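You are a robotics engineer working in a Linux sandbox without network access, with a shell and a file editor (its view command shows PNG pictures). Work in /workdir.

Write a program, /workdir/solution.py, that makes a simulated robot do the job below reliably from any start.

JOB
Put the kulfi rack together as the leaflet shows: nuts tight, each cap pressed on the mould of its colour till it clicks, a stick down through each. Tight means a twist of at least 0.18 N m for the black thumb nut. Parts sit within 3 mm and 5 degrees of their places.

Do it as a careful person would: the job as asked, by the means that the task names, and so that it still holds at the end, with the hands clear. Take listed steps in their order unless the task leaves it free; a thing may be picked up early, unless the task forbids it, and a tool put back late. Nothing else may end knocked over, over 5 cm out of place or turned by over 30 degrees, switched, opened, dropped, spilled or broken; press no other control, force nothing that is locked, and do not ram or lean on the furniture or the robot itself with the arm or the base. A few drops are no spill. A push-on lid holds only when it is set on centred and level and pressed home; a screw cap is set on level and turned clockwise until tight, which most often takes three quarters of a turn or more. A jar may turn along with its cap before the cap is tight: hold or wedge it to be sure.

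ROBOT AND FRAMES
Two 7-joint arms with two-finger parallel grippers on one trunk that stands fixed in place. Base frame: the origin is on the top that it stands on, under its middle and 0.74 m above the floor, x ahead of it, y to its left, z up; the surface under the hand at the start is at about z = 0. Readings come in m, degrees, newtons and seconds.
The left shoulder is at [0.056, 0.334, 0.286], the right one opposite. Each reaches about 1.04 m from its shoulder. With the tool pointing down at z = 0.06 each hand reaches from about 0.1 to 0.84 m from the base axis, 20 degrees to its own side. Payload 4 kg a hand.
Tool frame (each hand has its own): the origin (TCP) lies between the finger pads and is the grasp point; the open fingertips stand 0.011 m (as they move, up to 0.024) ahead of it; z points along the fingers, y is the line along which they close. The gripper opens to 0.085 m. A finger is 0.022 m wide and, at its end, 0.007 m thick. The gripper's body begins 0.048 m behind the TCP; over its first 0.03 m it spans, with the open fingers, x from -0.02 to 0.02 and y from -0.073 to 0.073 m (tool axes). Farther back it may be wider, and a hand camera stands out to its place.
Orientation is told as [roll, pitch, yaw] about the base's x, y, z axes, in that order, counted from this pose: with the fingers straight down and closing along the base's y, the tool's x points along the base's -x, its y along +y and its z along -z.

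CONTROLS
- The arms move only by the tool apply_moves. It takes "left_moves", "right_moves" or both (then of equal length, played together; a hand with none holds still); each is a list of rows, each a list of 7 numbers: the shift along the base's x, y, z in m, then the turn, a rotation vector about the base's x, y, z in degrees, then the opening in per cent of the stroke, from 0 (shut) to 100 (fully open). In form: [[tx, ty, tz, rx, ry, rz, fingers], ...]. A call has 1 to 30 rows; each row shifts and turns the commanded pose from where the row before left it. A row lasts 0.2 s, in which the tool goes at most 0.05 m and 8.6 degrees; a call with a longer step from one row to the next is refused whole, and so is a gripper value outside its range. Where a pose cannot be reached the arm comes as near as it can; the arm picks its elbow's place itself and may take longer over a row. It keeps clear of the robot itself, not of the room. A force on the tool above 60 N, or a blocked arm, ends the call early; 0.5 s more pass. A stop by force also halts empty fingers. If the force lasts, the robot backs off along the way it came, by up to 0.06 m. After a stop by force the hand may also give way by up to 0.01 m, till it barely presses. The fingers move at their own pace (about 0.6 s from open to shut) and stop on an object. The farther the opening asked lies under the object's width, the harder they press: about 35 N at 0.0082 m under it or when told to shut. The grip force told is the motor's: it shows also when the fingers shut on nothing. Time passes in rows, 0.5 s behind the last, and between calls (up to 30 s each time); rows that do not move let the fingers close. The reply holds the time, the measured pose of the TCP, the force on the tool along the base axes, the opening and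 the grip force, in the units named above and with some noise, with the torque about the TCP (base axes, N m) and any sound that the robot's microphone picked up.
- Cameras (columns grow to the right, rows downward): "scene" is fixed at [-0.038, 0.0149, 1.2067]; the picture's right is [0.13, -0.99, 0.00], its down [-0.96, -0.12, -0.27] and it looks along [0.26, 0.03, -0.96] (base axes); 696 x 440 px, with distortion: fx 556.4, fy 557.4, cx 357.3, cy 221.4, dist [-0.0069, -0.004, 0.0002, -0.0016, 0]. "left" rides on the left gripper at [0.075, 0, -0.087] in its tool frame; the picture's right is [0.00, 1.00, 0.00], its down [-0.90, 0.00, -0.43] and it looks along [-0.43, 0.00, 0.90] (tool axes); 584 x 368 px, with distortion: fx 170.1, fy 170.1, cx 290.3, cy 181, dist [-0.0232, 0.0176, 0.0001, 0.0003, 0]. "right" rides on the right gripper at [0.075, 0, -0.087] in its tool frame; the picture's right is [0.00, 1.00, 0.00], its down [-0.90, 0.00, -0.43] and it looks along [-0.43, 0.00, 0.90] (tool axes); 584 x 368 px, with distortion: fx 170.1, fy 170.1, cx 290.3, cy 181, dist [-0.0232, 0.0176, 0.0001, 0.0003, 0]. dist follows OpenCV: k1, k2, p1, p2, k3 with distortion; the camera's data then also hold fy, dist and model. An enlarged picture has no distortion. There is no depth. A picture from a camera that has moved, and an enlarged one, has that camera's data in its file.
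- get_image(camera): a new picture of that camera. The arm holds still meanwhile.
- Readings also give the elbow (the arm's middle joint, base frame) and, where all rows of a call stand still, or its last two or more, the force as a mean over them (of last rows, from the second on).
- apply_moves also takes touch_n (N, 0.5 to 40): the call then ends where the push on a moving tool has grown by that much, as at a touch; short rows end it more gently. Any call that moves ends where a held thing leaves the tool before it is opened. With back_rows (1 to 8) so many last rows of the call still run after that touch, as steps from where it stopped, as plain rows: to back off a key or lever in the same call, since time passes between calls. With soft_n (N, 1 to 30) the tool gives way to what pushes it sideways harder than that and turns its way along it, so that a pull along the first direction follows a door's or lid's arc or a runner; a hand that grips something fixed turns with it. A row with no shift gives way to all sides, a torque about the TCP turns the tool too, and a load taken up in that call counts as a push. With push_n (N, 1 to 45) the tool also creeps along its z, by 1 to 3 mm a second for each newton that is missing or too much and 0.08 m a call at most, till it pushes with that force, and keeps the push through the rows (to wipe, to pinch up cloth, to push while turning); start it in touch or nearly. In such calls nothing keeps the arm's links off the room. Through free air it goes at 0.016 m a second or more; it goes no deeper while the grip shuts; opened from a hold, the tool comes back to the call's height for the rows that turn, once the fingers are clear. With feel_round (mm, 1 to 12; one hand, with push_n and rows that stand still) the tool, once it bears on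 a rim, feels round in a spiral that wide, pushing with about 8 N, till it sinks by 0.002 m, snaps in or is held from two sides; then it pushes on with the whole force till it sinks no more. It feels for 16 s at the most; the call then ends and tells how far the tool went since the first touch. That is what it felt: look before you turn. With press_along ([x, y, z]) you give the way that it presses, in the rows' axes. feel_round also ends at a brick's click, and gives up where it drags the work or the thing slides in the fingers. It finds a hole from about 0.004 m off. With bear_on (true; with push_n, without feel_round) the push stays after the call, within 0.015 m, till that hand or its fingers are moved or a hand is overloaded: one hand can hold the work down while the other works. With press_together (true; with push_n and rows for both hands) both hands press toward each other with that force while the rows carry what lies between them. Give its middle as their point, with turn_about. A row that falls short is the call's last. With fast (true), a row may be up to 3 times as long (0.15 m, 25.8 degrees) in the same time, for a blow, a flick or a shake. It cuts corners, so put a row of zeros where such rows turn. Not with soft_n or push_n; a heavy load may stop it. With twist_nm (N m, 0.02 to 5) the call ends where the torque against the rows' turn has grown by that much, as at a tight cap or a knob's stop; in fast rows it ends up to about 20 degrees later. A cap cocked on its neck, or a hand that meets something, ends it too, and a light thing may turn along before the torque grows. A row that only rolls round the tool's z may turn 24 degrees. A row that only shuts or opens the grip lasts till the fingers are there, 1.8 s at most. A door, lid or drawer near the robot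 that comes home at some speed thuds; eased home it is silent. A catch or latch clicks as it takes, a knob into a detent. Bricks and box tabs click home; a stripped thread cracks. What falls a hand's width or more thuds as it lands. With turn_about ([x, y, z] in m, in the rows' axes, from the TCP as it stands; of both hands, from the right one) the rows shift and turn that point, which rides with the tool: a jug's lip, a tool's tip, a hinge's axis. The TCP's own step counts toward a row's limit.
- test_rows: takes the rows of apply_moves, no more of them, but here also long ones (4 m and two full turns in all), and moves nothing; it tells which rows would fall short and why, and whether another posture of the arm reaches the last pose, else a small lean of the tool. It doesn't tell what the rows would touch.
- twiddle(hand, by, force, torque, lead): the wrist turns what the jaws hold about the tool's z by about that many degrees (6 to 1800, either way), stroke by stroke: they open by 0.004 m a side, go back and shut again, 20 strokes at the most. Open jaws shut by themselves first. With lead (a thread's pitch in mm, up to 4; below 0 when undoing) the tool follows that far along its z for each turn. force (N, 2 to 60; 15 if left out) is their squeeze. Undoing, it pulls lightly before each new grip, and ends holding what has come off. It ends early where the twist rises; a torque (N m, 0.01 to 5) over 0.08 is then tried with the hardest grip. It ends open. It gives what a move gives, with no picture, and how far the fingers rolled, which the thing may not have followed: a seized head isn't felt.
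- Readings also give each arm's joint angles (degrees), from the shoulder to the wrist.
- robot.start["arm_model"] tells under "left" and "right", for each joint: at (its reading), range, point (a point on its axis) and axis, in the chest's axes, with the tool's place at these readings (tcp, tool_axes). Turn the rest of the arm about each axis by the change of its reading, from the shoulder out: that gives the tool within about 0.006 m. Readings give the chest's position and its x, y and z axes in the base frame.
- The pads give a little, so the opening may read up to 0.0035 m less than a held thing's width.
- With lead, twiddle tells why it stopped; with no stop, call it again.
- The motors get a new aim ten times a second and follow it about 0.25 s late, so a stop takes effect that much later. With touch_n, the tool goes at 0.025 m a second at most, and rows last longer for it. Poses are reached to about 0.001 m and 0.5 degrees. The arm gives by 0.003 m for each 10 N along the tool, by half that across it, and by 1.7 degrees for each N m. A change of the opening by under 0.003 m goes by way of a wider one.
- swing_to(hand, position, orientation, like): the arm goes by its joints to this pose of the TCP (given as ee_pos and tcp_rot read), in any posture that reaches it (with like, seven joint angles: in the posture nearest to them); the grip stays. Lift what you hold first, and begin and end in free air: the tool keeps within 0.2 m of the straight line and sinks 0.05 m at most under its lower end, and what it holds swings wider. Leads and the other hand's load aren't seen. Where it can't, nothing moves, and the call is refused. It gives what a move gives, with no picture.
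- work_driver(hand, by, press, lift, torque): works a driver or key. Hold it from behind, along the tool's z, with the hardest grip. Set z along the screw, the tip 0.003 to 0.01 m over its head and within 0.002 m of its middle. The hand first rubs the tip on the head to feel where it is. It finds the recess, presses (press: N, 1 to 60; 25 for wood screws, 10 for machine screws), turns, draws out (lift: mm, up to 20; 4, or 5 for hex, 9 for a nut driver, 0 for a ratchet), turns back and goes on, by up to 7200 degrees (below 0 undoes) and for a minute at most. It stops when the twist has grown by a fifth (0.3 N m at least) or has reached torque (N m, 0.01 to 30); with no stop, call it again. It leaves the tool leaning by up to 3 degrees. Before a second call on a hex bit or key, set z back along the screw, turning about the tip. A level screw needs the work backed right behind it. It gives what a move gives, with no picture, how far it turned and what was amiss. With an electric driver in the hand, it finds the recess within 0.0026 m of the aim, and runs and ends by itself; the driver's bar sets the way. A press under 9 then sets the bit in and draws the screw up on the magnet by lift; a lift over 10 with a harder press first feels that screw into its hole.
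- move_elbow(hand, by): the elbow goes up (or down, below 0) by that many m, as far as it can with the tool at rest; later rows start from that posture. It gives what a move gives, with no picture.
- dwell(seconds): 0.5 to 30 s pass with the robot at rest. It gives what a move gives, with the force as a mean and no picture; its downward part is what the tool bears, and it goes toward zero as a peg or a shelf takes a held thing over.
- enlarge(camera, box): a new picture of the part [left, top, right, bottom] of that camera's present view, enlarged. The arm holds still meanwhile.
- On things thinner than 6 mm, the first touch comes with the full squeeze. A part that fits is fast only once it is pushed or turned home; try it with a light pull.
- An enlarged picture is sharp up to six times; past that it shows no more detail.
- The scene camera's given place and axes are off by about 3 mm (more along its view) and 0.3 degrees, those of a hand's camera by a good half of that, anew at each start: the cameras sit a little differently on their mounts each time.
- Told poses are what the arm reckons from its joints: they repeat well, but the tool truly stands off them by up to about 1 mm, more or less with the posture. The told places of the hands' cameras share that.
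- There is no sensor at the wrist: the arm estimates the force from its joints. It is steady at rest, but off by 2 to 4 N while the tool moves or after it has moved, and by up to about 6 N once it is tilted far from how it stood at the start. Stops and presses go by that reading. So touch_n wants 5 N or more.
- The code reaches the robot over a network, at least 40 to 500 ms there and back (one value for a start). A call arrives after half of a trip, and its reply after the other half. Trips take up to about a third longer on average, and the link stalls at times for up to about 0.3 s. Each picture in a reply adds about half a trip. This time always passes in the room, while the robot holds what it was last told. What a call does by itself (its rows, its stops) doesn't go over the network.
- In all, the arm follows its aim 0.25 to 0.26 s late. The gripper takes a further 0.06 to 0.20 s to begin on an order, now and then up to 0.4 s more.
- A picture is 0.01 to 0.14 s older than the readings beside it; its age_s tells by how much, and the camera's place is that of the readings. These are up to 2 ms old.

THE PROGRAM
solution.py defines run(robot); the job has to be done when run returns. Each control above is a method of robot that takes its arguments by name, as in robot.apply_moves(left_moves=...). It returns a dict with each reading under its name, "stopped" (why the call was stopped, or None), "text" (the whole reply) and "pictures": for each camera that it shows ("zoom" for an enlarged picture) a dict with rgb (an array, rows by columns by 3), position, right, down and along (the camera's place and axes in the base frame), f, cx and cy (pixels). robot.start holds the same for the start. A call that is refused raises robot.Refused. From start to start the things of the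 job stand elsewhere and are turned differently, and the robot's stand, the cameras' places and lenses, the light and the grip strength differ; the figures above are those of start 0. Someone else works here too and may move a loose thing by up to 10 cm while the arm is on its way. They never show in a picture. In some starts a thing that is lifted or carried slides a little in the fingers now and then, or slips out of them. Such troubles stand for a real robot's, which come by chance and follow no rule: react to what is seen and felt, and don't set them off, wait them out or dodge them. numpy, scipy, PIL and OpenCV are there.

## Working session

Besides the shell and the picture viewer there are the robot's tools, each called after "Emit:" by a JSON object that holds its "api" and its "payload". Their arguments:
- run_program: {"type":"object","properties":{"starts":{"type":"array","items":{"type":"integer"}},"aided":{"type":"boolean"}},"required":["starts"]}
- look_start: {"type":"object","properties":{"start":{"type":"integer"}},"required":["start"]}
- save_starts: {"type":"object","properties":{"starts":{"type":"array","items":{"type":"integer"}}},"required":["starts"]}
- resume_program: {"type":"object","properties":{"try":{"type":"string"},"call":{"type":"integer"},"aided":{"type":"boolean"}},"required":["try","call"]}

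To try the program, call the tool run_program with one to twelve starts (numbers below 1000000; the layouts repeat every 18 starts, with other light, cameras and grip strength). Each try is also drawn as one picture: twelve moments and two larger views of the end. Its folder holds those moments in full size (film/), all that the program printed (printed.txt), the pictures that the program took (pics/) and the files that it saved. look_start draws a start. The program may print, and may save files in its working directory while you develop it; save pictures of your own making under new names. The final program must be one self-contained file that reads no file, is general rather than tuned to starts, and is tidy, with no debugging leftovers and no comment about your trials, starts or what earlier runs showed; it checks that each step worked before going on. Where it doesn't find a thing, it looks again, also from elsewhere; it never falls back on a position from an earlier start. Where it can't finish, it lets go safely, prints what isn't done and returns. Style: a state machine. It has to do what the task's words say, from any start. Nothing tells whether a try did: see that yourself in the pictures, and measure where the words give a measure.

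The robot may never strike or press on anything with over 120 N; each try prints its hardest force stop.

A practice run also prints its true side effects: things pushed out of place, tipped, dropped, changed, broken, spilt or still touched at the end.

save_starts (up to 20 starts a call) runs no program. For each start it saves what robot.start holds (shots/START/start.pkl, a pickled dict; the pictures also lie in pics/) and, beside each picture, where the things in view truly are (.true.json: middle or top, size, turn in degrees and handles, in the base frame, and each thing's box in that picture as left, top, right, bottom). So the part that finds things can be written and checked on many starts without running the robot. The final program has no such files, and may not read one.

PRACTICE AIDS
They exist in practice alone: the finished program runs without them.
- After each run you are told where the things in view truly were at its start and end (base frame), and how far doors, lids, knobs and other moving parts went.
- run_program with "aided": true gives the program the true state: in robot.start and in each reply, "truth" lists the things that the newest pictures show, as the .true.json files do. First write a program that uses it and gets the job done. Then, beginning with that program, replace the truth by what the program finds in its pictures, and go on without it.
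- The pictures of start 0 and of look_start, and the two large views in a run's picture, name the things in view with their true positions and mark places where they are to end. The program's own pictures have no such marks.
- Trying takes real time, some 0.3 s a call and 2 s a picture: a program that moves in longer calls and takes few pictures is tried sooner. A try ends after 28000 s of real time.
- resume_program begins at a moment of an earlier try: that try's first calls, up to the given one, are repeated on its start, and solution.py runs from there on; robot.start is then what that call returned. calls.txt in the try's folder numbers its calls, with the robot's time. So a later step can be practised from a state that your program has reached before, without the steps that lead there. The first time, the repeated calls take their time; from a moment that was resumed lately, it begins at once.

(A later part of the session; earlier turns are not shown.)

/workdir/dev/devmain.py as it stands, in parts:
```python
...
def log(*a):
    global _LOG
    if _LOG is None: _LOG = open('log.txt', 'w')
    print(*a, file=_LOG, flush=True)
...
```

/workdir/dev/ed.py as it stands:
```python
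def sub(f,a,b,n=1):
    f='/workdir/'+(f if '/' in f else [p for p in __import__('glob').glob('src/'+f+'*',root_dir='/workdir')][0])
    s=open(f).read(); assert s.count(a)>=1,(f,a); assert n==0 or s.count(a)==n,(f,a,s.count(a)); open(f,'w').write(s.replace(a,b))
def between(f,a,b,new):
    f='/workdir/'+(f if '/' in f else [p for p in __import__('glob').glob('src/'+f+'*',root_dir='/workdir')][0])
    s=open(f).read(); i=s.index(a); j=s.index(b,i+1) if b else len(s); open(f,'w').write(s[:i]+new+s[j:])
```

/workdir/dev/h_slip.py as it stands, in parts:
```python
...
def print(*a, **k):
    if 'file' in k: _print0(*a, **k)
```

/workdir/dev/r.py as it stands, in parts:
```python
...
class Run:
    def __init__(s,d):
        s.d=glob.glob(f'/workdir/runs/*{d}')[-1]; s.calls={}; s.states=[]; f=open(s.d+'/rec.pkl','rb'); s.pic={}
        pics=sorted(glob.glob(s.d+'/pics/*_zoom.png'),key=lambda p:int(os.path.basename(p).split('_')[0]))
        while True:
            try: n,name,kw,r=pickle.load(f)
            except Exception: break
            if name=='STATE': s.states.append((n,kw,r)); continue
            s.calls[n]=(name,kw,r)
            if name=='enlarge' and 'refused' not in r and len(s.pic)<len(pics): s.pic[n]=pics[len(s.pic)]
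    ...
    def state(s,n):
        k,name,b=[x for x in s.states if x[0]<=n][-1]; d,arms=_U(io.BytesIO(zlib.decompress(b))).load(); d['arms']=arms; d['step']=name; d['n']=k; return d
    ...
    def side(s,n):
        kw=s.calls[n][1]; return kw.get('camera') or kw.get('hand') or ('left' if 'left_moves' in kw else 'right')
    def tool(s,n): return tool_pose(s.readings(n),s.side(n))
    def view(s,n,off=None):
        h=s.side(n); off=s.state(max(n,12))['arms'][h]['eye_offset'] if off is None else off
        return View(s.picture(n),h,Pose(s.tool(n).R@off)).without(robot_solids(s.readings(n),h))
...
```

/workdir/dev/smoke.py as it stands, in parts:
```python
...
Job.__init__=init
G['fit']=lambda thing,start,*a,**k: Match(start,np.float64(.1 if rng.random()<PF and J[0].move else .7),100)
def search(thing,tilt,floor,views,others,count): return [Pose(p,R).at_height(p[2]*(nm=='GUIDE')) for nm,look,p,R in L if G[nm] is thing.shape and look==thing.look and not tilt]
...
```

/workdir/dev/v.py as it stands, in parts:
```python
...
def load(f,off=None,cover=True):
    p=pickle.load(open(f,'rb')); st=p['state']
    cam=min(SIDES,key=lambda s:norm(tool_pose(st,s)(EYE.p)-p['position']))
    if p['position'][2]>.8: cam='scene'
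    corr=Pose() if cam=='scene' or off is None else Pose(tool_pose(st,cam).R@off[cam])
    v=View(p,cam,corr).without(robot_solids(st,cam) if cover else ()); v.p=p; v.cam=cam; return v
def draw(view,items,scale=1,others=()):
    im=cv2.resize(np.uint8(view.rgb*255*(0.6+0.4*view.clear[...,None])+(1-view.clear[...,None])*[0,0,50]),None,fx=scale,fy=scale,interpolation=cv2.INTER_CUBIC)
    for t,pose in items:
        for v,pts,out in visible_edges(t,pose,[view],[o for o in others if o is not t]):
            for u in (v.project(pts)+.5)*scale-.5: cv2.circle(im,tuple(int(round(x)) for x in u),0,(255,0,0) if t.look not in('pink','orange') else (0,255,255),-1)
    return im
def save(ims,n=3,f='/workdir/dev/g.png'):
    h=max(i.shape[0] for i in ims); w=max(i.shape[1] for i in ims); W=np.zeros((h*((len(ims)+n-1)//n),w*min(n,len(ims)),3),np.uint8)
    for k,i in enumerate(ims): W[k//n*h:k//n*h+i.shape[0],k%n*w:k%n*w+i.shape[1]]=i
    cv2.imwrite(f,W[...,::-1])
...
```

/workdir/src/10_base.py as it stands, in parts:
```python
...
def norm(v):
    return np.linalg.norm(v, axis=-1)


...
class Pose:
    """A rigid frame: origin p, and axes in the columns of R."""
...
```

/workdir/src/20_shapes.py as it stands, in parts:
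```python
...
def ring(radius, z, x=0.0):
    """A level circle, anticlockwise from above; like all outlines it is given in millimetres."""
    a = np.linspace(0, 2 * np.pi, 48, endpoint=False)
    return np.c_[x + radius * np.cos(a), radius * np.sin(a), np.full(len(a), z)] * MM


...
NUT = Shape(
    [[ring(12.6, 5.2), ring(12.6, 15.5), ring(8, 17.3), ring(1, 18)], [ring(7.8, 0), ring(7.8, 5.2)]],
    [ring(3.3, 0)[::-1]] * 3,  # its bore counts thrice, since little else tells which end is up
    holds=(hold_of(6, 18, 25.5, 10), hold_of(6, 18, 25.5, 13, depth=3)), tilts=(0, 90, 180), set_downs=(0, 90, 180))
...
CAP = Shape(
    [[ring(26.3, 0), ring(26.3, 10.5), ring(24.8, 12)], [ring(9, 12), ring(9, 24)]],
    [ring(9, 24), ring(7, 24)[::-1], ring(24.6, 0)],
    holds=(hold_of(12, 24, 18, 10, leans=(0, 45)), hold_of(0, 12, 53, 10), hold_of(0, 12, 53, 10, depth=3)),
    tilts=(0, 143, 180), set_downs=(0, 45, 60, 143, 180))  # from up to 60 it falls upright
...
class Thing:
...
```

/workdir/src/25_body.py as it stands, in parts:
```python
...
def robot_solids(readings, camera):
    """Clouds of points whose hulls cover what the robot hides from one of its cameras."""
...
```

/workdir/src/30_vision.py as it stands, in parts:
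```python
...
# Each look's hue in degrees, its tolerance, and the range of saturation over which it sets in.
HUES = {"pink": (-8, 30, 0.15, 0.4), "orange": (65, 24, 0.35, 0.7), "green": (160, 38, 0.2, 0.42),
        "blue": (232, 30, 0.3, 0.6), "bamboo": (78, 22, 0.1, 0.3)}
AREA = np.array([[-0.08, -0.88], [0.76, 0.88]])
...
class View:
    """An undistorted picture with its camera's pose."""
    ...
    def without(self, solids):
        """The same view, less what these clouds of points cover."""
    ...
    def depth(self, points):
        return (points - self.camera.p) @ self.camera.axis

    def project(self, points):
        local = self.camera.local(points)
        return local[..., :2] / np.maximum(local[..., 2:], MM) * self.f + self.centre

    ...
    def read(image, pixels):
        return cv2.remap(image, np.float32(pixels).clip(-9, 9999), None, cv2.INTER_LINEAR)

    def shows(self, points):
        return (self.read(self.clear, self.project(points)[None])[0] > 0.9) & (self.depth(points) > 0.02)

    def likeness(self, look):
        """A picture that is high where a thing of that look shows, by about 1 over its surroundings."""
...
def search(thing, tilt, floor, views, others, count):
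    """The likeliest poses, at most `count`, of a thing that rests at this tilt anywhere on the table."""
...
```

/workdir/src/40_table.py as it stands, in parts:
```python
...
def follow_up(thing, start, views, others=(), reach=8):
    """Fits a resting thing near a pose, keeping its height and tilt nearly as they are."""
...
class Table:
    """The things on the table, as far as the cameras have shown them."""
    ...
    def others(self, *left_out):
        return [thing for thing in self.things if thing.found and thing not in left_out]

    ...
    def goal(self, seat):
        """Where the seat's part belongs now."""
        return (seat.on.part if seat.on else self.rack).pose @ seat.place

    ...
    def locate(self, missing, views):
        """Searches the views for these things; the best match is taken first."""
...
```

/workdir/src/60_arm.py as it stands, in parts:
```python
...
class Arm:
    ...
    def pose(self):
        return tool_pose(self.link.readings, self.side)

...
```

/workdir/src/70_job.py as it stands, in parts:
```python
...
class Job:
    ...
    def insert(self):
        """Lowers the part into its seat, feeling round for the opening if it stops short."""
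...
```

```bash
cd /workdir && grep -n "review [A-Z]" runs/035_start59/log.txt | head -40 | cut -c1-140; grep -n "orange" runs/035_start59/log.txt | grep fit | head -12 | cut -c1-160; cat > dev/t30.py <<'E'
exec(open('/workdir/dev/r.py').read())
R=Run('035_start59')
ns=[n for n in R.pic if 403<n<=426]
print(ns,[R.side(n) for n in ns])
ims=[cv2.resize(np.uint8(R.view(n).rgb*255),None,fx=.55,fy=.55) for n in [382]+ns[-5:]]
print(ims[0].shape)
save(ims,3)
E
python dev/t30.py
```

```text
7:    review LEAFLET bright [607.9 -65.   -0.5] yaw -96.1 tilt 0.0 s 0.66
8:    review BASE bright [313.6  80.8   0.3] yaw -180.0 tilt 0.0 s 0.71
9:    review GUIDE bright [ 276.8 -355.9   19.6] yaw 94.3 tilt 0.0 s 0.79
10:    review BLACK_TRAY dark [340.4 284.6   0.5] yaw 90.8 tilt 0.0 s 0.73
11:    review BROWN_TRAY dark [ 340.5 -351.7    0.2] yaw -85.1 tilt 0.0 s 0.60
12:    review CAP pink [339.7 387.    4. ] yaw 0.0 tilt 0.0 s 0.67
13:    review MOULD pink [496.7 239.6   0.1] yaw 0.0 tilt 0.0 s 0.60
14:    review CAP green [167.7 357.3  -0.1] yaw -0.0 tilt 0.0 s 0.75
15:    review MOULD green [130.  196.2   0. ] yaw 0.0 tilt 0.0 s 0.39
16:    review CAP orange MISSING
17:    review MOULD orange [400.  -71.2   0. ] yaw 0.0 tilt 0.0 s 0.58
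18:    review CAP blue [200.3 -46.2   0. ] yaw 0.0 tilt 0.0 s 0.69
19:    review MOULD blue [501.  341.5   0. ] yaw 0.0 tilt 0.0 s 0.67
20:    review STICK bamboo [ 344.1 -240.9    4.2] yaw -85.1 tilt 2.0 s 0.64
21:    review STICK bamboo [ 352.1 -321.1    4.3] yaw -85.1 tilt 2.3 s 0.57
22:    review STICK bamboo [ 359.3 -364.9    4.3] yaw -85.1 tilt 2.3 s 0.51
23:    review STICK bamboo [ 346.7 -280.7    4.2] yaw -85.1 tilt 1.5 s 0.44
24:    review NUT black [ 266. -162.    0.] yaw -0.0 tilt 0.0 s 0.70
25:    review NUT black [ 410.8 -362.2    4. ] yaw -0.0 tilt 0.0 s 0.69
36:    review CAP orange MISSING
66:    review CAP orange MISSING
117:    review CAP orange MISSING
126:    review CAP orange MISSING
127:    review NUT black [ 347.1 -430.8    4. ] yaw -0.0 tilt 0.0 s 0.65
135:    review CAP orange MISSING
183:    review CAP orange MISSING
212:    review CAP orange MISSING
241:    review CAP orange MISSING
270:    review CAP orange MISSING
299:    review CAP orange MISSING
326:    review CAP orange MISSING
354:    review CAP orange MISSING
361:    review CAP orange MISSING
368:    review CAP orange MISSING
372:    review CAP orange MISSING
243:      #310 fit MOULD orange (8, 8, 1) s 0.60 n 329 d [0.  0.4 0.3] [400.  -70.8   0.3] yaw -0.0 tilt 0.0 
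244:      #310 fit MOULD orange (10, 10, 10) s 0.63 n 329 d [0.1 0.5 1. ] [399.9 -70.9   1. ] yaw -0.4 tilt 0.3 
246:      #312 fit MOULD orange (8, 8, 1) s 0.60 n 333 d [-0.   0.   0.2] [400.  -70.8   0.5] yaw 0.0 tilt 0.0 
247:      #312 fit MOULD orange (10, 10, 10) s 0.61 n 334 d [0.  0.  0.6] [399.9 -70.9   0.9] yaw -0.2 tilt 0.2 
252:      #319 fit MOULD orange (4, 2.5, 1) s 0.48 n 268 d [-1.   1.5 -0.1] [281.9  82.9 100.2] yaw -144.5 tilt 0.1 
253:      #319 fit MOULD orange (12, 2.5, 14) s 0.48 n 269 d [-1.1  1.4 -0.2] [281.7  82.9 100.1] yaw -144.5 tilt 0.2 
256:      #322 fit MOULD orange (4, 2.5, 1) s 0.48 n 268 d [ 0.1 -0.4  0.1] [283.3  80.3  71.5] yaw -144.5 tilt 0.3 
257:      #322 fit MOULD orange (12, 2.5, 14) s 0.32 n 263 d [-2.3 -2.1 -1. ] [277.9  76.5  70.6] yaw -144.5 tilt 6.0 
265:      #330 fit MOULD orange (8, 8, 1) s 0.75 n 219 d [0.2 0.5 0.3] [283.2  81.9   9. ] yaw 179.5 tilt 0.1 
266:      #330 fit MOULD orange (10, 10, 10) s 0.79 n 213 d [0.9 0.6 1. ] [284.4  82.    9.7] yaw -179.9 tilt 0.8 
[406, 408, 410, 413, 418, 420, 422, 424] ['right', 'right', 'right', 'right', 'left', 'left', 'left', 'left']
(205, 321, 3)
```

View /workdir/dev/g.png

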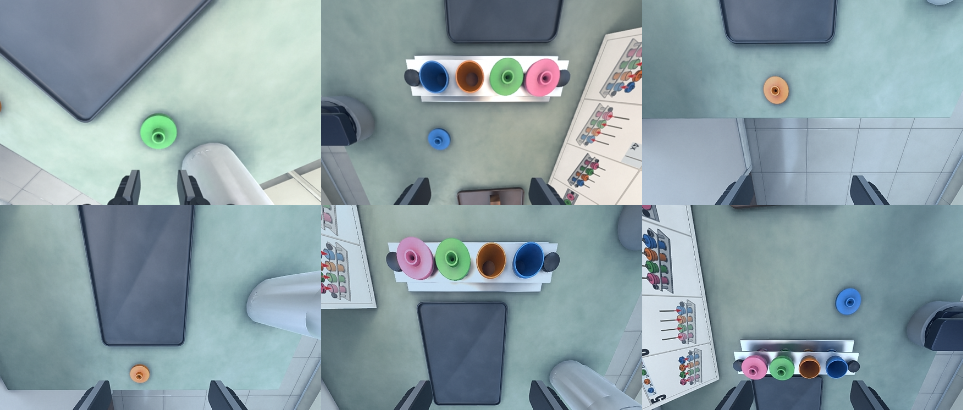

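```bash
cd /workdir && cat > dev/t31.py <<'E'
exec(open('/workdir/dev/r.py').read())
R=Run('035_start59')
def hs(v,pts):
    l=v.read(v.logs,v.project(pts)[None])[0]; r,g,b=np.median(l,0); x,y=(r-g)*.707,(r+g-2*b)*.408
    return round(np.hypot(x,y),2),round(np.degrees(np.arctan2(y,x))),np.round(np.exp([r,g,b])-.04,2)
for n in (418,420):
    v=R.view(n); pts=ring(18,12)+(.353,.51,0)
    print(n,hs(v,pts),'like',np.median(v.read(v.likeness('orange'),v.project(pts)[None])),'table',hs(v,ring(40,0)+(.353,.51,0)))
    print(follow_up(Thing(CAP,'orange'),Pose((.353,.51,0)),[v]).support)
E
python dev/t31.py; ls dev; ls runs | tr '\n' ' '; ls shots | tr '\n' ' '
```

```text
418 (np.float32(0.35), 59, array([0.85, 0.65, 0.5 ], dtype=float32)) like 0.00508752 table (np.float32(0.16), -143, array([0.57, 0.69, 0.71], dtype=float32))
0.4545317115895414
420 (np.float32(0.36), 59, array([0.84, 0.64, 0.49], dtype=float32)) like 0.06238021 table (np.float32(0.17), -141, array([0.55, 0.67, 0.69], dtype=float32))
0.5201043182196561
ba.py
ba1.py
build.sh
collect.py
devmain.py
drops.py
drops0.pkl
drops1.pkl
ed.py
fin.py
g.png
g2.png
g_0.png
g_1.png
g_STICK.png
g_cap.png
g_mould.png
g_nut.png
grid.py
h_probe.py
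h_slip.py
h_twist.py
kin0.py
l.sh
lib0.py
m0.png
m1.png
m2.png
mktables.py
mont.py
p1.py
p2.py
p3.py
p4.py
p5.py
p6.py
q.pkl
r.py
room.py
s.sh
shelf.py
smoke.py
t1.py
t10.py
t11.py
t12.py
t13.py
t2.py
t20.py
t21.py
t22.py
t23.py
t24.py
t25.py
t3.py
t30.py
t31.py
t4.py
t5.py
t6.py
t7.py
t8.py
t9.py
tables.pkl
v.py
why.py
002_start1 003_start5 004_start12 006_start12 007_start12 008_start12 009_start12 010_start12 011_start12 012_start12 013_start12 014_start12 015_start12 016_start11 016_start3 016_start4 016_start6 017_start11 018_start14 018_start8 019_start8 020_start8 021_start8 022_start8 023_start1 023_start10 023_start13 023_start2 023_start3 023_start7 024_start4 025_start4 026_start6 027_start11 028_start0 028_start11 028_start15 028_start16 028_start4 028_start5 028_start6 028_start9 029_start1 029_start11 029_start12 029_start17 029_start4 029_start6 031_start18 031_start19 031_start20 031_start25 031_start26 031_start28 031_start31 031_start32 032_start21 032_start22 032_start23 032_start24 032_start27 032_start29 032_start33 032_start34 033_start21 033_start22 033_start23 033_start30 033_start34 033_start35 034_start36 034_start37 034_start38 034_start39 034_start40 034_start41 034_start42 034_start43 034_start44 034_start45 034_start46 034_start47 035_start48 035_start49 035_start50 035_start51 035_start52 035_start53 035_start54 035_start55 035_start56 035_start57 035_start58 035_start59 0 1 10 11 12 13 14 15 16 17 18 19 2 20 21 22 23 24 25 26 27 28 29 3 30 31 32 33 34 35 4 5 6 7 8 9 
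```

```bash
cd /workdir; cat dev/t13.py
```

```text
# re-run examine on recorded inspections: t13.py run:n ...
exec(open('/workdir/dev/r.py').read())
ims=[]
for a in sys.argv[1:]:
    d,n=a.split(':'); n=int(n); r=Run(d); k=[x[0] for x in r.states if x[1]=='inspect' and x[0]<n][-1]; st=r.state(k); tb=st['table']
    seat=next(s for s in tb.seats if not s.part); part=([p for p in tb.loose_for(seat) if p.leads] if d<'033' else tb.doubtful())[0]
    V=[r.view(m) for m in range(k+1,n+1) if r.calls[m][0]=='enlarge']; t0=time.time(); ok=tb.examine(part,part.leads[0],V)
    T=[t for m in range(k+1,n+1) for t in r.truth(m) if NM[part.shape].lower() in t['name'].split()[-1]]; t=min(T,key=lambda t:norm(part.middle-t['centre']),default=None)
    print(a,ok,f'tilt {part.pose.tilt:.0f} s {follow_up(part,part.pose,V,tb.others(part)).support:.2f}',t and (((part.middle-t['centre'])*1e3).round(),t['tilt']),f'{time.time()-t0:.0f}s',flush=True)
    ims+=[cv2.resize(draw(v,[(part,part.pose)],1,tb.others(part)),(400,330)) for v in (V*4)[:4]]
save(ims,4,'/workdir/dev/g'+os.environ.get('G','')+'.png')
```

Emit:
{"api": "save_starts", "payload": {"starts": [1000,1001,1002,1003,1004,1005,1006,1007,1008,1009,1010,1011,1012,1013,1014,1015,1016,1017,1018,1019]}}

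```text
shots/1000: start.pkl, pics/000_scene.true.json, pics/000_right.true.json, pics/000_left.true.json
shots/1001: start.pkl, pics/000_scene.true.json, pics/000_right.true.json, pics/000_left.true.json
shots/1002: start.pkl, pics/000_scene.true.json, pics/000_right.true.json, pics/000_left.true.json
shots/1003: start.pkl, pics/000_scene.true.json, pics/000_right.true.json, pics/000_left.true.json
shots/1004: start.pkl, pics/000_scene.true.json, pics/000_right.true.json, pics/000_left.true.json
shots/1005: start.pkl, pics/000_scene.true.json, pics/000_right.true.json, pics/000_left.true.json
shots/1006: start.pkl, pics/000_scene.true.json, pics/000_right.true.json, pics/000_left.true.json
shots/1007: start.pkl, pics/000_scene.true.json, pics/000_right.true.json, pics/000_left.true.json
shots/1008: start.pkl, pics/000_scene.true.json, pics/000_right.true.json, pics/000_left.true.json
shots/1009: start.pkl, pics/000_scene.true.json, pics/000_right.true.json, pics/000_left.true.json
shots/1010: start.pkl, pics/000_scene.true.json, pics/000_right.true.json, pics/000_left.true.json
shots/1011: start.pkl, pics/000_scene.true.json, pics/000_right.true.json, pics/000_left.true.json
shots/1012: start.pkl, pics/000_scene.true.json, pics/000_right.true.json, pics/000_left.true.json
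shots/1013: start.pkl, pics/000_scene.true.json, pics/000_right.true.json, pics/000_left.true.json
shots/1014: start.pkl, pics/000_scene.true.json, pics/000_right.true.json, pics/000_left.true.json
shots/1015: start.pkl, pics/000_scene.true.json, pics/000_right.true.json, pics/000_left.true.json
shots/1016: start.pkl, pics/000_scene.true.json, pics/000_right.true.json, pics/000_left.true.json
shots/1017: start.pkl, pics/000_scene.true.json, pics/000_right.true.json, pics/000_left.true.json
shots/1018: start.pkl, pics/000_scene.true.json, pics/000_right.true.json, pics/000_left.true.json
shots/1019: start.pkl, pics/000_scene.true.json, pics/000_right.true.json, pics/000_left.true.json
```

```bash
cd /workdir
ls shots/1000 shots/1000/pics; python -c "
import json;d=json.load(open('/workdir/shots/1000/pics/000_left.true.json'));print(type(d), list(d)[:5] if isinstance(d,dict) else '');T=d['things'] if isinstance(d,dict) else d;print(T[0]);print([t['name'] for t in T])"
```

```text
shots/1000:
pics
start.pkl

shots/1000/pics:
000_left.json
000_left.png
000_left.true.json
000_right.json
000_right.png
000_right.true.json
000_scene.json
000_scene.png
000_scene.true.json
<class 'dict'> ['time_s', 'things']
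{'name': 'kulfi rack base', 'centre': [0.394, -0.136, 0.031], 'size': [0.28, 0.084, 0.062], 'yaw': -96.0, 'tilt': 0, 'foot_top_z': [0.0, 0.063], 'box': [43, 86, 221, 147]}
['kulfi rack base', 'holed guide', 'pink kulfi mould', 'bamboo stick', 'green kulfi mould', 'bamboo stick', 'orange kulfi mould', 'bamboo stick', 'blue kulfi mould', 'bamboo stick', 'black thumb nut', 'black thumb nut', 'pink mould cap', 'green mould cap', 'orange mould cap', 'blue mould cap']
```

```bash
cd /workdir && cat > dev/t32.py <<'E'
exec(open('/workdir/dev/r.py').read())
import re
rows=[]
def hs(v,pts):
    ok=v.shows(pts)
    if ok.mean()<.9: return None
    l=v.read(v.logs,v.project(pts)[None])[0]; r,g,b=np.median(l,0); x,y=(r-g)*.707,(r+g-2*b)*.408
    return x,y,np.exp(max(r,g,b))
for d in sorted(glob.glob('/workdir/shots/*')):
    st=pickle.load(open(d+'/start.pkl','rb'))
    for cam in ('left','right'):
        v=View(st['pictures'][cam],cam,Pose()).without(robot_solids(st,cam))
        for t in json.load(open(f'{d}/pics/000_{cam}.true.json'))['things']:
            if t['name'].endswith('mould cap'):
                c=np.array(t['centre'])
                if v.depth(c)>.55: continue
                a=hs(v,ring(17,0)+c); b=hs(v,ring(48,-12)+c)
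                if a and b: rows.append((os.path.basename(d),cam,t['name'].split()[0],*a,*b))
im=np.full((800,800,3),255,np.uint8)
P=lambda x,y:(int(400+x*400),int(400-y*400))
for r in (.2,.4,.6,.8): cv2.circle(im,(400,400),int(r*400),(200,200,200))
C=dict(pink=(255,0,200),green=(0,170,0),orange=(255,130,0),blue=(0,0,255))
for r in rows: cv2.circle(im,P(*r[6:8]),1,(0,0,0),-1)
for r in rows: cv2.circle(im,P(*r[3:5]),3,C[r[2]],-1)
for k,(h,tol,a,b) in HUES.items():
    for s in (a,b): cv2.ellipse(im,(400,400),(int(s*400),)*2,0,-h-tol*.75,-h+tol*.75,C.get(k,(150,150,0)))
save([im],1)
for c in C:
    s=sorted((round(np.hypot(*r[3:5]),2),r[0],r[1][0],round(r[5],2)) for r in rows if r[2]==c); print(c,len(s),[tuple(map(str,x)) for x in s[:6]])
E
python dev/t32.py
```

```text
pink 41 [('0.32', '1006', 'r', '0.81'), ('0.33', '1011', 'l', '0.83'), ('0.33', '1012', 'l', '0.77'), ('0.33', '1017', 'r', '0.96'), ('0.33', '3', 'l', '0.72'), ('0.35', '22', 'l', '0.6')]
green 42 [('0.19', '12', 'r', '0.58'), ('0.27', '25', 'l', '0.66'), ('0.27', '28', 'l', '0.85'), ('0.29', '1018', 'l', '0.9'), ('0.3', '24', 'l', '0.61'), ('0.31', '0', 'l', '0.68')]
orange 33 [('0.43', '17', 'l', '0.78'), ('0.51', '35', 'r', '0.66'), ('0.55', '1003', 'r', '0.83'), ('0.55', '1011', 'l', '0.98'), ('0.55', '35', 'l', '0.71'), ('0.58', '1011', 'r', '0.92')]
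blue 19 [('0.02', '2', 'r', '0.95'), ('0.03', '20', 'r', '0.87'), ('0.51', '34', 'r', '0.49'), ('0.57', '2', 'l', '0.53'), ('0.57', '34', 'l', '0.75'), ('0.58', '16', 'l', '0.67')]
```

View /workdir/dev/g.png

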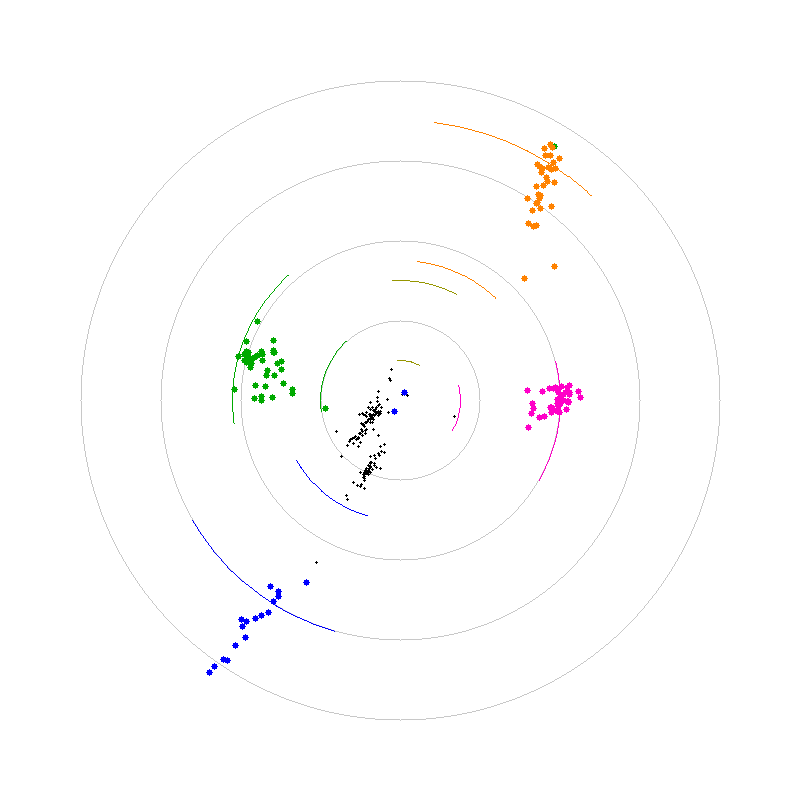

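```bash
cd /workdir && cat > dev/t33.py <<'E'
# coloured-part finding on recorded first surveys: t33.py part(0/1) variant...
exec(open('/workdir/dev/r.py').read())
cv2.setNumThreads(1)
VAR={'old':dict(HUES),
 'new':{"pink": (-5, 32, 0.08, 0.36), "orange": (62, 26, 0.12, 0.6), "green": (162, 42, 0.1, 0.38), "blue": (232, 30, 0.25, 0.58), "bamboo": HUES['bamboo']}}
def truth(start):
    T={}
    for s in (start%18,start%18+18,1008+start%18 if start%18<12 else 990+start%18):
        for f in glob.glob(f'/workdir/shots/{s}/pics/*.true.json'):
            for t in json.load(open(f))['things']: T[t['name']]=np.array(t['centre'])
    return T
seen={}
for d in sorted(glob.glob('/workdir/runs/*')):
    b=os.path.basename(d)
    if b>='028' and os.path.exists(d+'/rec.pkl'): seen[int(b.split('start')[1])]=b
for start,b in sorted(seen.items())[int(sys.argv[1])::2]:
    try:
        R=Run(b); k=[x[0] for x in R.states if x[1]=='choose'][0]; k0=[x[0] for x in R.states if x[1]=='survey'][0]; R.state(k)
    except Exception as e: print(b,'skip',repr(e)[:50]); continue
    ns=[n for n in R.pic if k0<n<=k and np.ptp(np.reshape(R.calls[n][1]['box'],(2,2))[:,0])>300]
    T=truth(start); out=[]
    for var in sys.argv[2:]:
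        HUES.update(VAR[var]); V=[R.view(n,R.state(k)['arms'][R.side(n)]['eye_offset']) for n in ns]
        tb=Table(); old=R.state(k)['table']
        for g,h in zip(tb.groups[:3],old.groups[:3]):
            for t,u in zip(g,h): t.pose,t.found=u.pose,True
        for g in tb.groups[3:7]: tb.locate(g,V)
        s=''
        for t in sum(tb.groups[3:7],[]):
            name=t.look+(' mould cap' if t.shape is CAP else ' kulfi mould')
            if not t.found: s+=' MISS'; continue
            e=norm(t.middle-T[name])*1e3 if name in T else 0
            s+=f' {follow_up(t,t.pose,V,tb.others(t)).support*100:.0f}'+(f'(E{e:.0f})' if e>5 else '')
        out.append(s)
    print(start,len(ns),' |'.join(out),flush=True)
E
export OMP_NUM_THREADS=1; (python dev/t33.py 0 old new > /tmp/a0 2>&1 &  python dev/t33.py 1 old new > /tmp/a1 2>&1; wait); sort -n /tmp/a0 /tmp/a1
```

```text
0 8  73 73 65 49 70 61 76 59 | 73 75 64 56 70 64 76 59
1 8  73 76 76 51 75 65 70 70 | 72 79 75 57 75 74 70 72
4 8  60 44 62 64 63 50 61 66 | 60 46 62 65 64 61 61 65
5 8  68 68 73 45 77 69 71 62 | 69 72 73 49 76 75 71 62
6 8  78 56 69 66 75 78 66 57 | 77 60 69 69 74 80 67 59
9 8  71 64 73 53 63 51 71 69 | 73 67 75 57 64 61 71 69
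11 8  48 47 67 43 62 39 59 56 | 49 51 68 45 63 44 59 56
12 8  62 59 69 49 68 71 72 64 | 63 62 69 51 68 75 71 65
15 8  71 74 64 58 73 60 68 66 | 72 76 64 60 73 68 68 66
16 8  63 62 66 44 66 61 65 64 | 64 63 66 45 66 69 65 64
17 8  67 62 62 58 69 41 62 71 | 67 66 63 61 70 48 62 71
18 8  76 74 68 53 75 73 78 63 | 76 77 67 58 75 77 78 64
19 8  66 71 70 43 70 59 70 65 | 66 75 69 46 70 67 70 66
20 8  70 73 65 55 67 59 70 56 | 71 75 66 59 66 67 70 57
21 8  63 54 64 55 67 61 68 58 | 64 58 65 58 70 70 68 58
22 8  70 40 69 66 73 51 65 75 | 70 43 69 65 74 61 65 75
23 8  69 70 66 53 76 72 72 64 | 70 73 67 58 76 77 72 64
24 8  71 54 66 70 74 79 65 56 | 71 58 66 72 74 81 65 59
25 8  63 71 71 41 72 75 72 44 | 65 73 71 45 72 79 72 44
26 8  64 66 70 56 74 67 70 52 | 64 69 70 59 74 69 71 54
28 8  66 67 65 59 69 58 70 56 | 67 70 68 60 69 67 70 57
29 8  61 55 72 58 67 49 68 63 | 62 59 73 61 67 56 68 64
30 8  65 60 73 52 74 72 74 63 | 64 63 71 55 74 76 74 64
31 8  71 58 69 53 70 66 73 71 | 72 60 70 56 73 72 73 72
032_start27 skip IndexError('list index out of range')
32 8  75 70 67 58 72 54 70 72 | 75 71 68 61 72 64 70 72
33 8  76 75 55 51 76 63 58 57 | 76 76 56(E5) 55 76 72 58 59
034_start36 skip IndexError('list index out of range')
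034_start37 skip IndexError('list index out of range')
034_start38 skip IndexError('list index out of range')
034_start41 skip IndexError('list index out of range')
034_start43 skip IndexError('list index out of range')
034_start46 skip IndexError('list index out of range')
34 8  56 59 57 46 62 59 64 60 | 56 59 57 48 63 67 64 61
35 8  71 71 70 65 74 55 73 78 | 72 74 71 67 74 63 73 78
39 8  63 53 61 52 63 54 67 59 | 63 56 62 55 70 63 67 59
40 8  69 45 62 62 73 51 57 70 | 69 48 62 63 72 60 57 70
42 8  73 MISS 66 63 72 76 61 56 | 73 MISS 67 65 73 79 61 58
44 8  63 70 71 58 72 59 69 53 | 63 73 71 61 72 62 69 55
45 8  69 56 67 44 57 50 62 60 | 69 58 68 47 57 60 62 60
47 8  58 49 71 54 66 44 62 63 | 58 52 71 56 67 49 62 64
48 8  65 58 68 54 59 66 72 65 | 65 62 66 56 59 68 72 66
49 8  72 68 69 50 76 71 70 68 | 72 71 70 52 76 74 70 69
50 8  73 63 69 53 64 54 70 60 | 73 63 70 57 64 62 69 60
51 8  71 79 66 57 74 62 70 68 | 73 80 66 59 74 71 70 68
52 8  68 68 68 43 69 58 65 61 | 69 70 68 45 70 65 65 61
53 8  63 56 68 60 53 49 65 72 | 64 58 69 61 54 63 65 72
54 8  75 78 70 56 73 70 77 67 | 74 81 69 61 75 74 77 67
55 8  67 78 71 45 70 61 69 68 | 68 80 71 49 70 69 69 69
56 8  65 74 54 40 65 37 67 38 | 67 75 55 43 65 42 67 39
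57 8  68 57 65 57 65 59 71 59 | 68 61 66 60 72 69 71 60
58 8  69 55 63 70 73 56 69 74 | 68 58 63 71 73 68 69 74
59 8  67 60 75 39 MISS 58 69 67 | 68 62 76 43 74 64 69 67
```

```bash
cd /workdir && python - <<'E'
import sys; sys.path.insert(0,'dev')
from ed import *
sub('30','''{"pink": (-8, 30, 0.15, 0.4), "orange": (65, 24, 0.35, 0.7), "green": (160, 38, 0.2, 0.42),
        "blue": (232, 30, 0.3, 0.6),''','''{"pink": (-5, 32, 0.08, 0.36), "orange": (62, 26, 0.12, 0.6), "green": (162, 42, 0.1, 0.38),
        "blue": (232, 30, 0.25, 0.58),''')
E
cat > dev/t34.py <<'E'
import glob,re,collections,numpy as np,sys
S=collections.defaultdict(list); V=collections.defaultdict(list)
for f in sorted(glob.glob('/workdir/runs/*/log.txt')):
    run=f.split('/')[-2]
    if run<sys.argv[1]: continue
    step=None; prev=None
    for l in open(f):
        m=re.match(r'\[\d+s #\d+\] (\w+)',l)
        if m: step=m[1]
        m=re.search(r'#(\d+) fit (\w+) (\w+) (\(.*?\)) s ([\d.]+) n (\d+) d \[(.*?)\].*tilt ([\d.]+)',l)
        if m:
            s=float(m[5]); d=np.array(m[7].split(),float)
            if m[4] not in('(10, 10, 10)','(12, 2.5, 14)'): S[step,m[2]].append((s,run[:3]+'_'+run.split('start')[1]+'#'+m[1]))
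            if step=='VERIFY' and m[4]=='(10, 10, 10)':
                V[m[2]].append((s-prev[0],np.linalg.norm(prev[1]),np.linalg.norm(d),d[2],float(m[8]),run[:3]+'_'+run.split('start')[1]+'#'+m[1]))
            prev=s,d
        m=re.search(r'review (\w+) (\w+) \[.* s ([\d.]+)',l)
        if m and step=='SURVEY': S['SURVEY',m[1]].append((float(m[3]),run[:3]+'_'+run.split('start')[1]))
for k,v in sorted(S.items()):
    v.sort(); a=np.array([x[0] for x in v]); print(k,len(v),np.percentile(a,[5,25,50]).round(2),' '.join(f'{s}:{n}' for s,n in v if .2<s<.38)[:170])
for k,v in V.items():
    a=np.array([x[:5] for x in v]); print(k,len(v),'margin,|d|con,|d|free,dz,tilt'); print(np.percentile(a,[5,50,90,97],axis=0).round(2)); print([(round(x[0],2),round(x[2],1),x[5]) for x in v if x[0]>.06 and x[2]>2.3 or x[1]>2.2][:12])
E
python dev/t34.py 028 | sed 's/np.float64//g'
```

```text
('AIM', 'BASE') 137 [0.34 0.52 0.6 ] 0.3:035_51#47 0.32:028_11#47 0.33:034_47#47 0.34:032_33#1008 0.35:029_11#47
('AIM', 'CAP') 536 [0.45 0.59 0.65] 0.33:029_12#369 0.34:031_26#897 0.35:033_34#417 0.35:035_54#405
('AIM', 'GUIDE') 98 [0.54 0.63 0.66] 
('AIM', 'MOULD') 359 [0.38 0.45 0.52] 0.21:029_6#344 0.22:029_6#341 0.26:034_47#381 0.27:032_33#492 0.32:032_33#489 0.33:031_32#311 0.33:031_32#314 0.34:034_39#275 0.35:033_21#211 0.35:033_30#282 0.35:033_30#
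('AIM', 'NUT') 168 [0.48 0.6  0.66] 
('AIM', 'RACK') 1151 [0.38 0.59 0.65] 0.24:033_22#795
('AIM', 'STICK') 395 [0.46 0.55 0.63] 0.31:031_28#829 0.33:031_28#709 0.36:031_28#723 0.37:028_0#472
('PREPARE', 'pads') 120 [0.42 0.46 0.48] 
('REACH', 'BROWN_TRAY') 288 [0.64 0.69 0.71] 
('REACH', 'CAP') 496 [0.38 0.62 0.67] 0.28:031_18#522 0.29:031_20#449 0.3:031_19#626 0.31:031_18#550 0.31:031_32#463 0.32:031_31#579 0.33:031_19#465 0.33:031_32#534 0.34:031_18#508 0.34:031_20#476 0.34:031_31
('REACH', 'GUIDE') 137 [0.63 0.82 0.86] 
('REACH', 'MOULD') 474 [0.5  0.58 0.64] 0.23:031_32#357 0.32:031_20#298
('REACH', 'NUT') 357 [0.33 0.48 0.53] 0.22:031_31#240 0.23:031_31#86 0.24:031_26#166 0.24:031_26#91 0.25:031_26#85 0.25:031_31#92 0.26:031_19#200 0.26:031_26#136 0.26:031_31#169 0.26:031_31#207 0.26:031_31#23
('REACH', 'STICK') 500 [0.55 0.68 0.72] 
('RECOVER', 'CAP') 2 [0.38 0.45 0.55] 0.36:032_24#862
('RECOVER', 'GUIDE') 2 [0.39 0.45 0.52] 
('RECOVER', 'MOULD') 7 [0.4  0.45 0.52] 
('RECOVER', 'STICK') 142 [0.42 0.55 0.63] 0.31:029_11#580 0.37:028_0#468 0.37:028_0#537
('SET_DOWN', 'CAP') 10 [0.39 0.57 0.71] 0.35:032_24#867
('SET_DOWN', 'GUIDE') 1 [0.36 0.36 0.36] 0.36:034_42#68
('SET_DOWN', 'MOULD') 15 [0.46 0.5  0.56] 
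('SET_DOWN', 'NUT') 42 [0.37 0.58 0.62] 0.28:031_26#222 0.37:031_26#123 0.37:031_31#223
('SET_DOWN', 'STICK') 21 [0.36 0.56 0.64] 0.26:029_11#930 0.36:029_11#583
('SURVEY', 'BASE') 55 [0.58 0.64 0.7 ] 
('SURVEY', 'BLACK_TRAY') 54 [0.59 0.61 0.65] 
('SURVEY', 'BROWN_TRAY') 54 [0.55 0.6  0.66] 
('SURVEY', 'CAP') 228 [0.55 0.65 0.7 ] 
('SURVEY', 'GUIDE') 55 [0.82 0.85 0.88] 
('SURVEY', 'LEAFLET') 57 [0.61 0.64 0.68] 
('SURVEY', 'MOULD') 221 [0.41 0.53 0.59] 0.24:033_22 0.37:035_56
('SURVEY', 'NUT') 115 [0.45 0.66 0.73] 0.36:031_19
('SURVEY', 'RACK') 2 [0.44 0.45 0.46] 
('SURVEY', 'STICK') 219 [0.41 0.52 0.59] 0.3:029_1 0.3:035_56 0.3:035_56 0.34:029_4 0.34:031_25 0.35:031_25 0.36:031_18
('VERIFY', 'BASE') 25 [0.38 0.5  0.55] 0.37:032_33#1021
('VERIFY', 'CAP') 10 [0.36 0.41 0.46] 0.33:032_29#663
('VERIFY', 'GUIDE') 48 [0.6  0.64 0.7 ] 0.3:032_33#89
('VERIFY', 'MOULD') 173 [0.42 0.65 0.71] 0.37:032_24#610
('VERIFY', 'NUT') 70 [0.44 0.51 0.54] 
('VERIFY', 'RACK') 366 [0.55 0.61 0.66] 
('VERIFY', 'STICK') 138 [0.59 0.66 0.7 ] 
GUIDE 48 margin,|d|con,|d|free,dz,tilt
[[ 0.    0.32  0.41 -1.    0.  ]
 [ 0.    0.66  0.66 -0.1   0.  ]
 [ 0.01  0.98  1.33  0.43  0.23]
 [ 0.02  1.1   2.37  1.37  0.42]]
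[(0.01, (4.3), '032_33#89')]
NUT 70 margin,|d|con,|d|free,dz,tilt
[[0.   0.31 1.18 0.43 0.  ]
 [0.05 0.85 3.07 2.7  1.15]
 [0.11 1.19 4.03 3.6  1.9 ]
 [0.13 1.43 4.51 4.19 2.29]]
[(0.07, (3.2), '028_16#150'), (0.08, (3.4), '028_5#132'), (0.07, (2.3), '029_11#151'), (0.09, (2.8), '034_39#132'), (0.07, (2.6), '034_40#295'), (0.09, (3.1), '034_44#129'), (0.09, (3.2), '034_44#202'), (0.08, (3.4), '034_45#135'), (0.08, (3.2), '034_47#152'), (0.08, (3.9), '035_48#137'), (0.09, (3.3), '035_48#246'), (0.1, (4.0), '035_49#127')]
MOULD 173 margin,|d|con,|d|free,dz,tilt
[[ 0.    0.33  0.78 -0.8   0.  ]
 [ 0.03  0.79  1.52  0.8   0.  ]
 [ 0.09  1.22  2.42  1.9   1.  ]
 [ 0.14  1.89  2.9   2.2   2.02]]
[(0.18, (2.8), '028_15#333'), (0.11, (2.6), '029_12#306'), (0.1, (2.5), '029_6#352'), (0.09, (2.5), '031_20#345'), (0.06, (2.4), '031_26#355'), (0.08, (2.3), '031_26#412'), (0.03, (5.5), '032_33#373'), (0.6, (11.9), '032_33#421'), (0.59, (13.9), '032_33#461'), (0.04, (7.4), '032_33#500'), (0.07, (2.4), '033_21#222'), (0.1, (2.4), '033_30#298')]
STICK 1 margin,|d|con,|d|free,dz,tilt
[[ 0.03  3.11  5.47 -0.9   0.  ]
 [ 0.03  3.11  5.47 -0.9   0.  ]
 [ 0.03  3.11  5.47 -0.9   0.  ]
 [ 0.03  3.11  5.47 -0.9   0.  ]]
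[(0.03, (5.5), '029_11#659')]
CAP 10 margin,|d|con,|d|free,dz,tilt
[[0.17 0.66 2.29 1.9  3.  ]
 [0.26 1.37 3.57 3.35 5.5 ]
 [0.33 1.95 5.07 5.04 6.  ]
 [0.34 2.63 5.35 5.29 6.  ]]
[(0.33, (5.5), '032_24#700'), (0.28, (4.4), '032_24#909'), (0.21, (3.7), '032_24#943'), (0.26, (5.0), '032_29#663'), (0.35, (3.8), '033_21#278'), (0.14, (3.0), '033_21#388'), (0.28, (3.2), '033_22#538'), (0.26, (3.4), '033_23#321'), (0.22, (3.1), '033_23#352')]
```

```bash
cd /workdir && python -c "
import json;d=json.load(open('/workdir/shots/1000/pics/000_left.true.json'))
for t in d['things']: print(t['name'],t['size'])" | sort -u; cat > dev/t35.py <<'E'
exec(open('/workdir/dev/r.py').read())
ims=[]
for run,n in (('035_start57',132),('035_start48',136),('035_start49',126),('035_start57',79)):
    R=Run(run); st=R.state(n); v=R.view(n); tb=st['table']; seat=next(s for s in tb.seats if not s.part)
    t=Thing(NUT,'black'); g=tb.goal(seat) if n>100 else R.tool(n)@st['move'].grip; m=follow_up(t,g,[v]); print(m.support,v.rgb.shape)
    c=v.project(m.pose(NUT.middle)); s=2
    for items in ([],[(t,m.pose)]):
        im=draw(v,items,s); im=np.uint8((im/255)**.6*255); x,y=(c*s).astype(int); im=np.pad(im,((200,200),(200,200),(0,0)))[y:y+400,x:x+400]; ims.append(im)
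save(ims[::2]+ims[1::2],4)
E
python dev/t35.py
```

```text
bamboo stick [0.005, 0.005, 0.13]
black thumb nut [0.026, 0.026, 0.018]
blue kulfi mould [0.046, 0.045, 0.07]
blue mould cap [0.053, 0.052, 0.024]
green kulfi mould [0.046, 0.045, 0.07]
green mould cap [0.053, 0.052, 0.024]
holed guide [0.274, 0.056, 0.004]
kulfi rack base [0.28, 0.084, 0.062]
orange kulfi mould [0.046, 0.045, 0.07]
orange mould cap [0.053, 0.052, 0.024]
pink kulfi mould [0.046, 0.045, 0.07]
pink mould cap [0.053, 0.052, 0.024]
0.48077534218667506 (372, 584, 3)
0.5869962437154367 (372, 584, 3)
0.5466446780147568 (372, 584, 3)
0.6767926129641824 (372, 584, 3)
```

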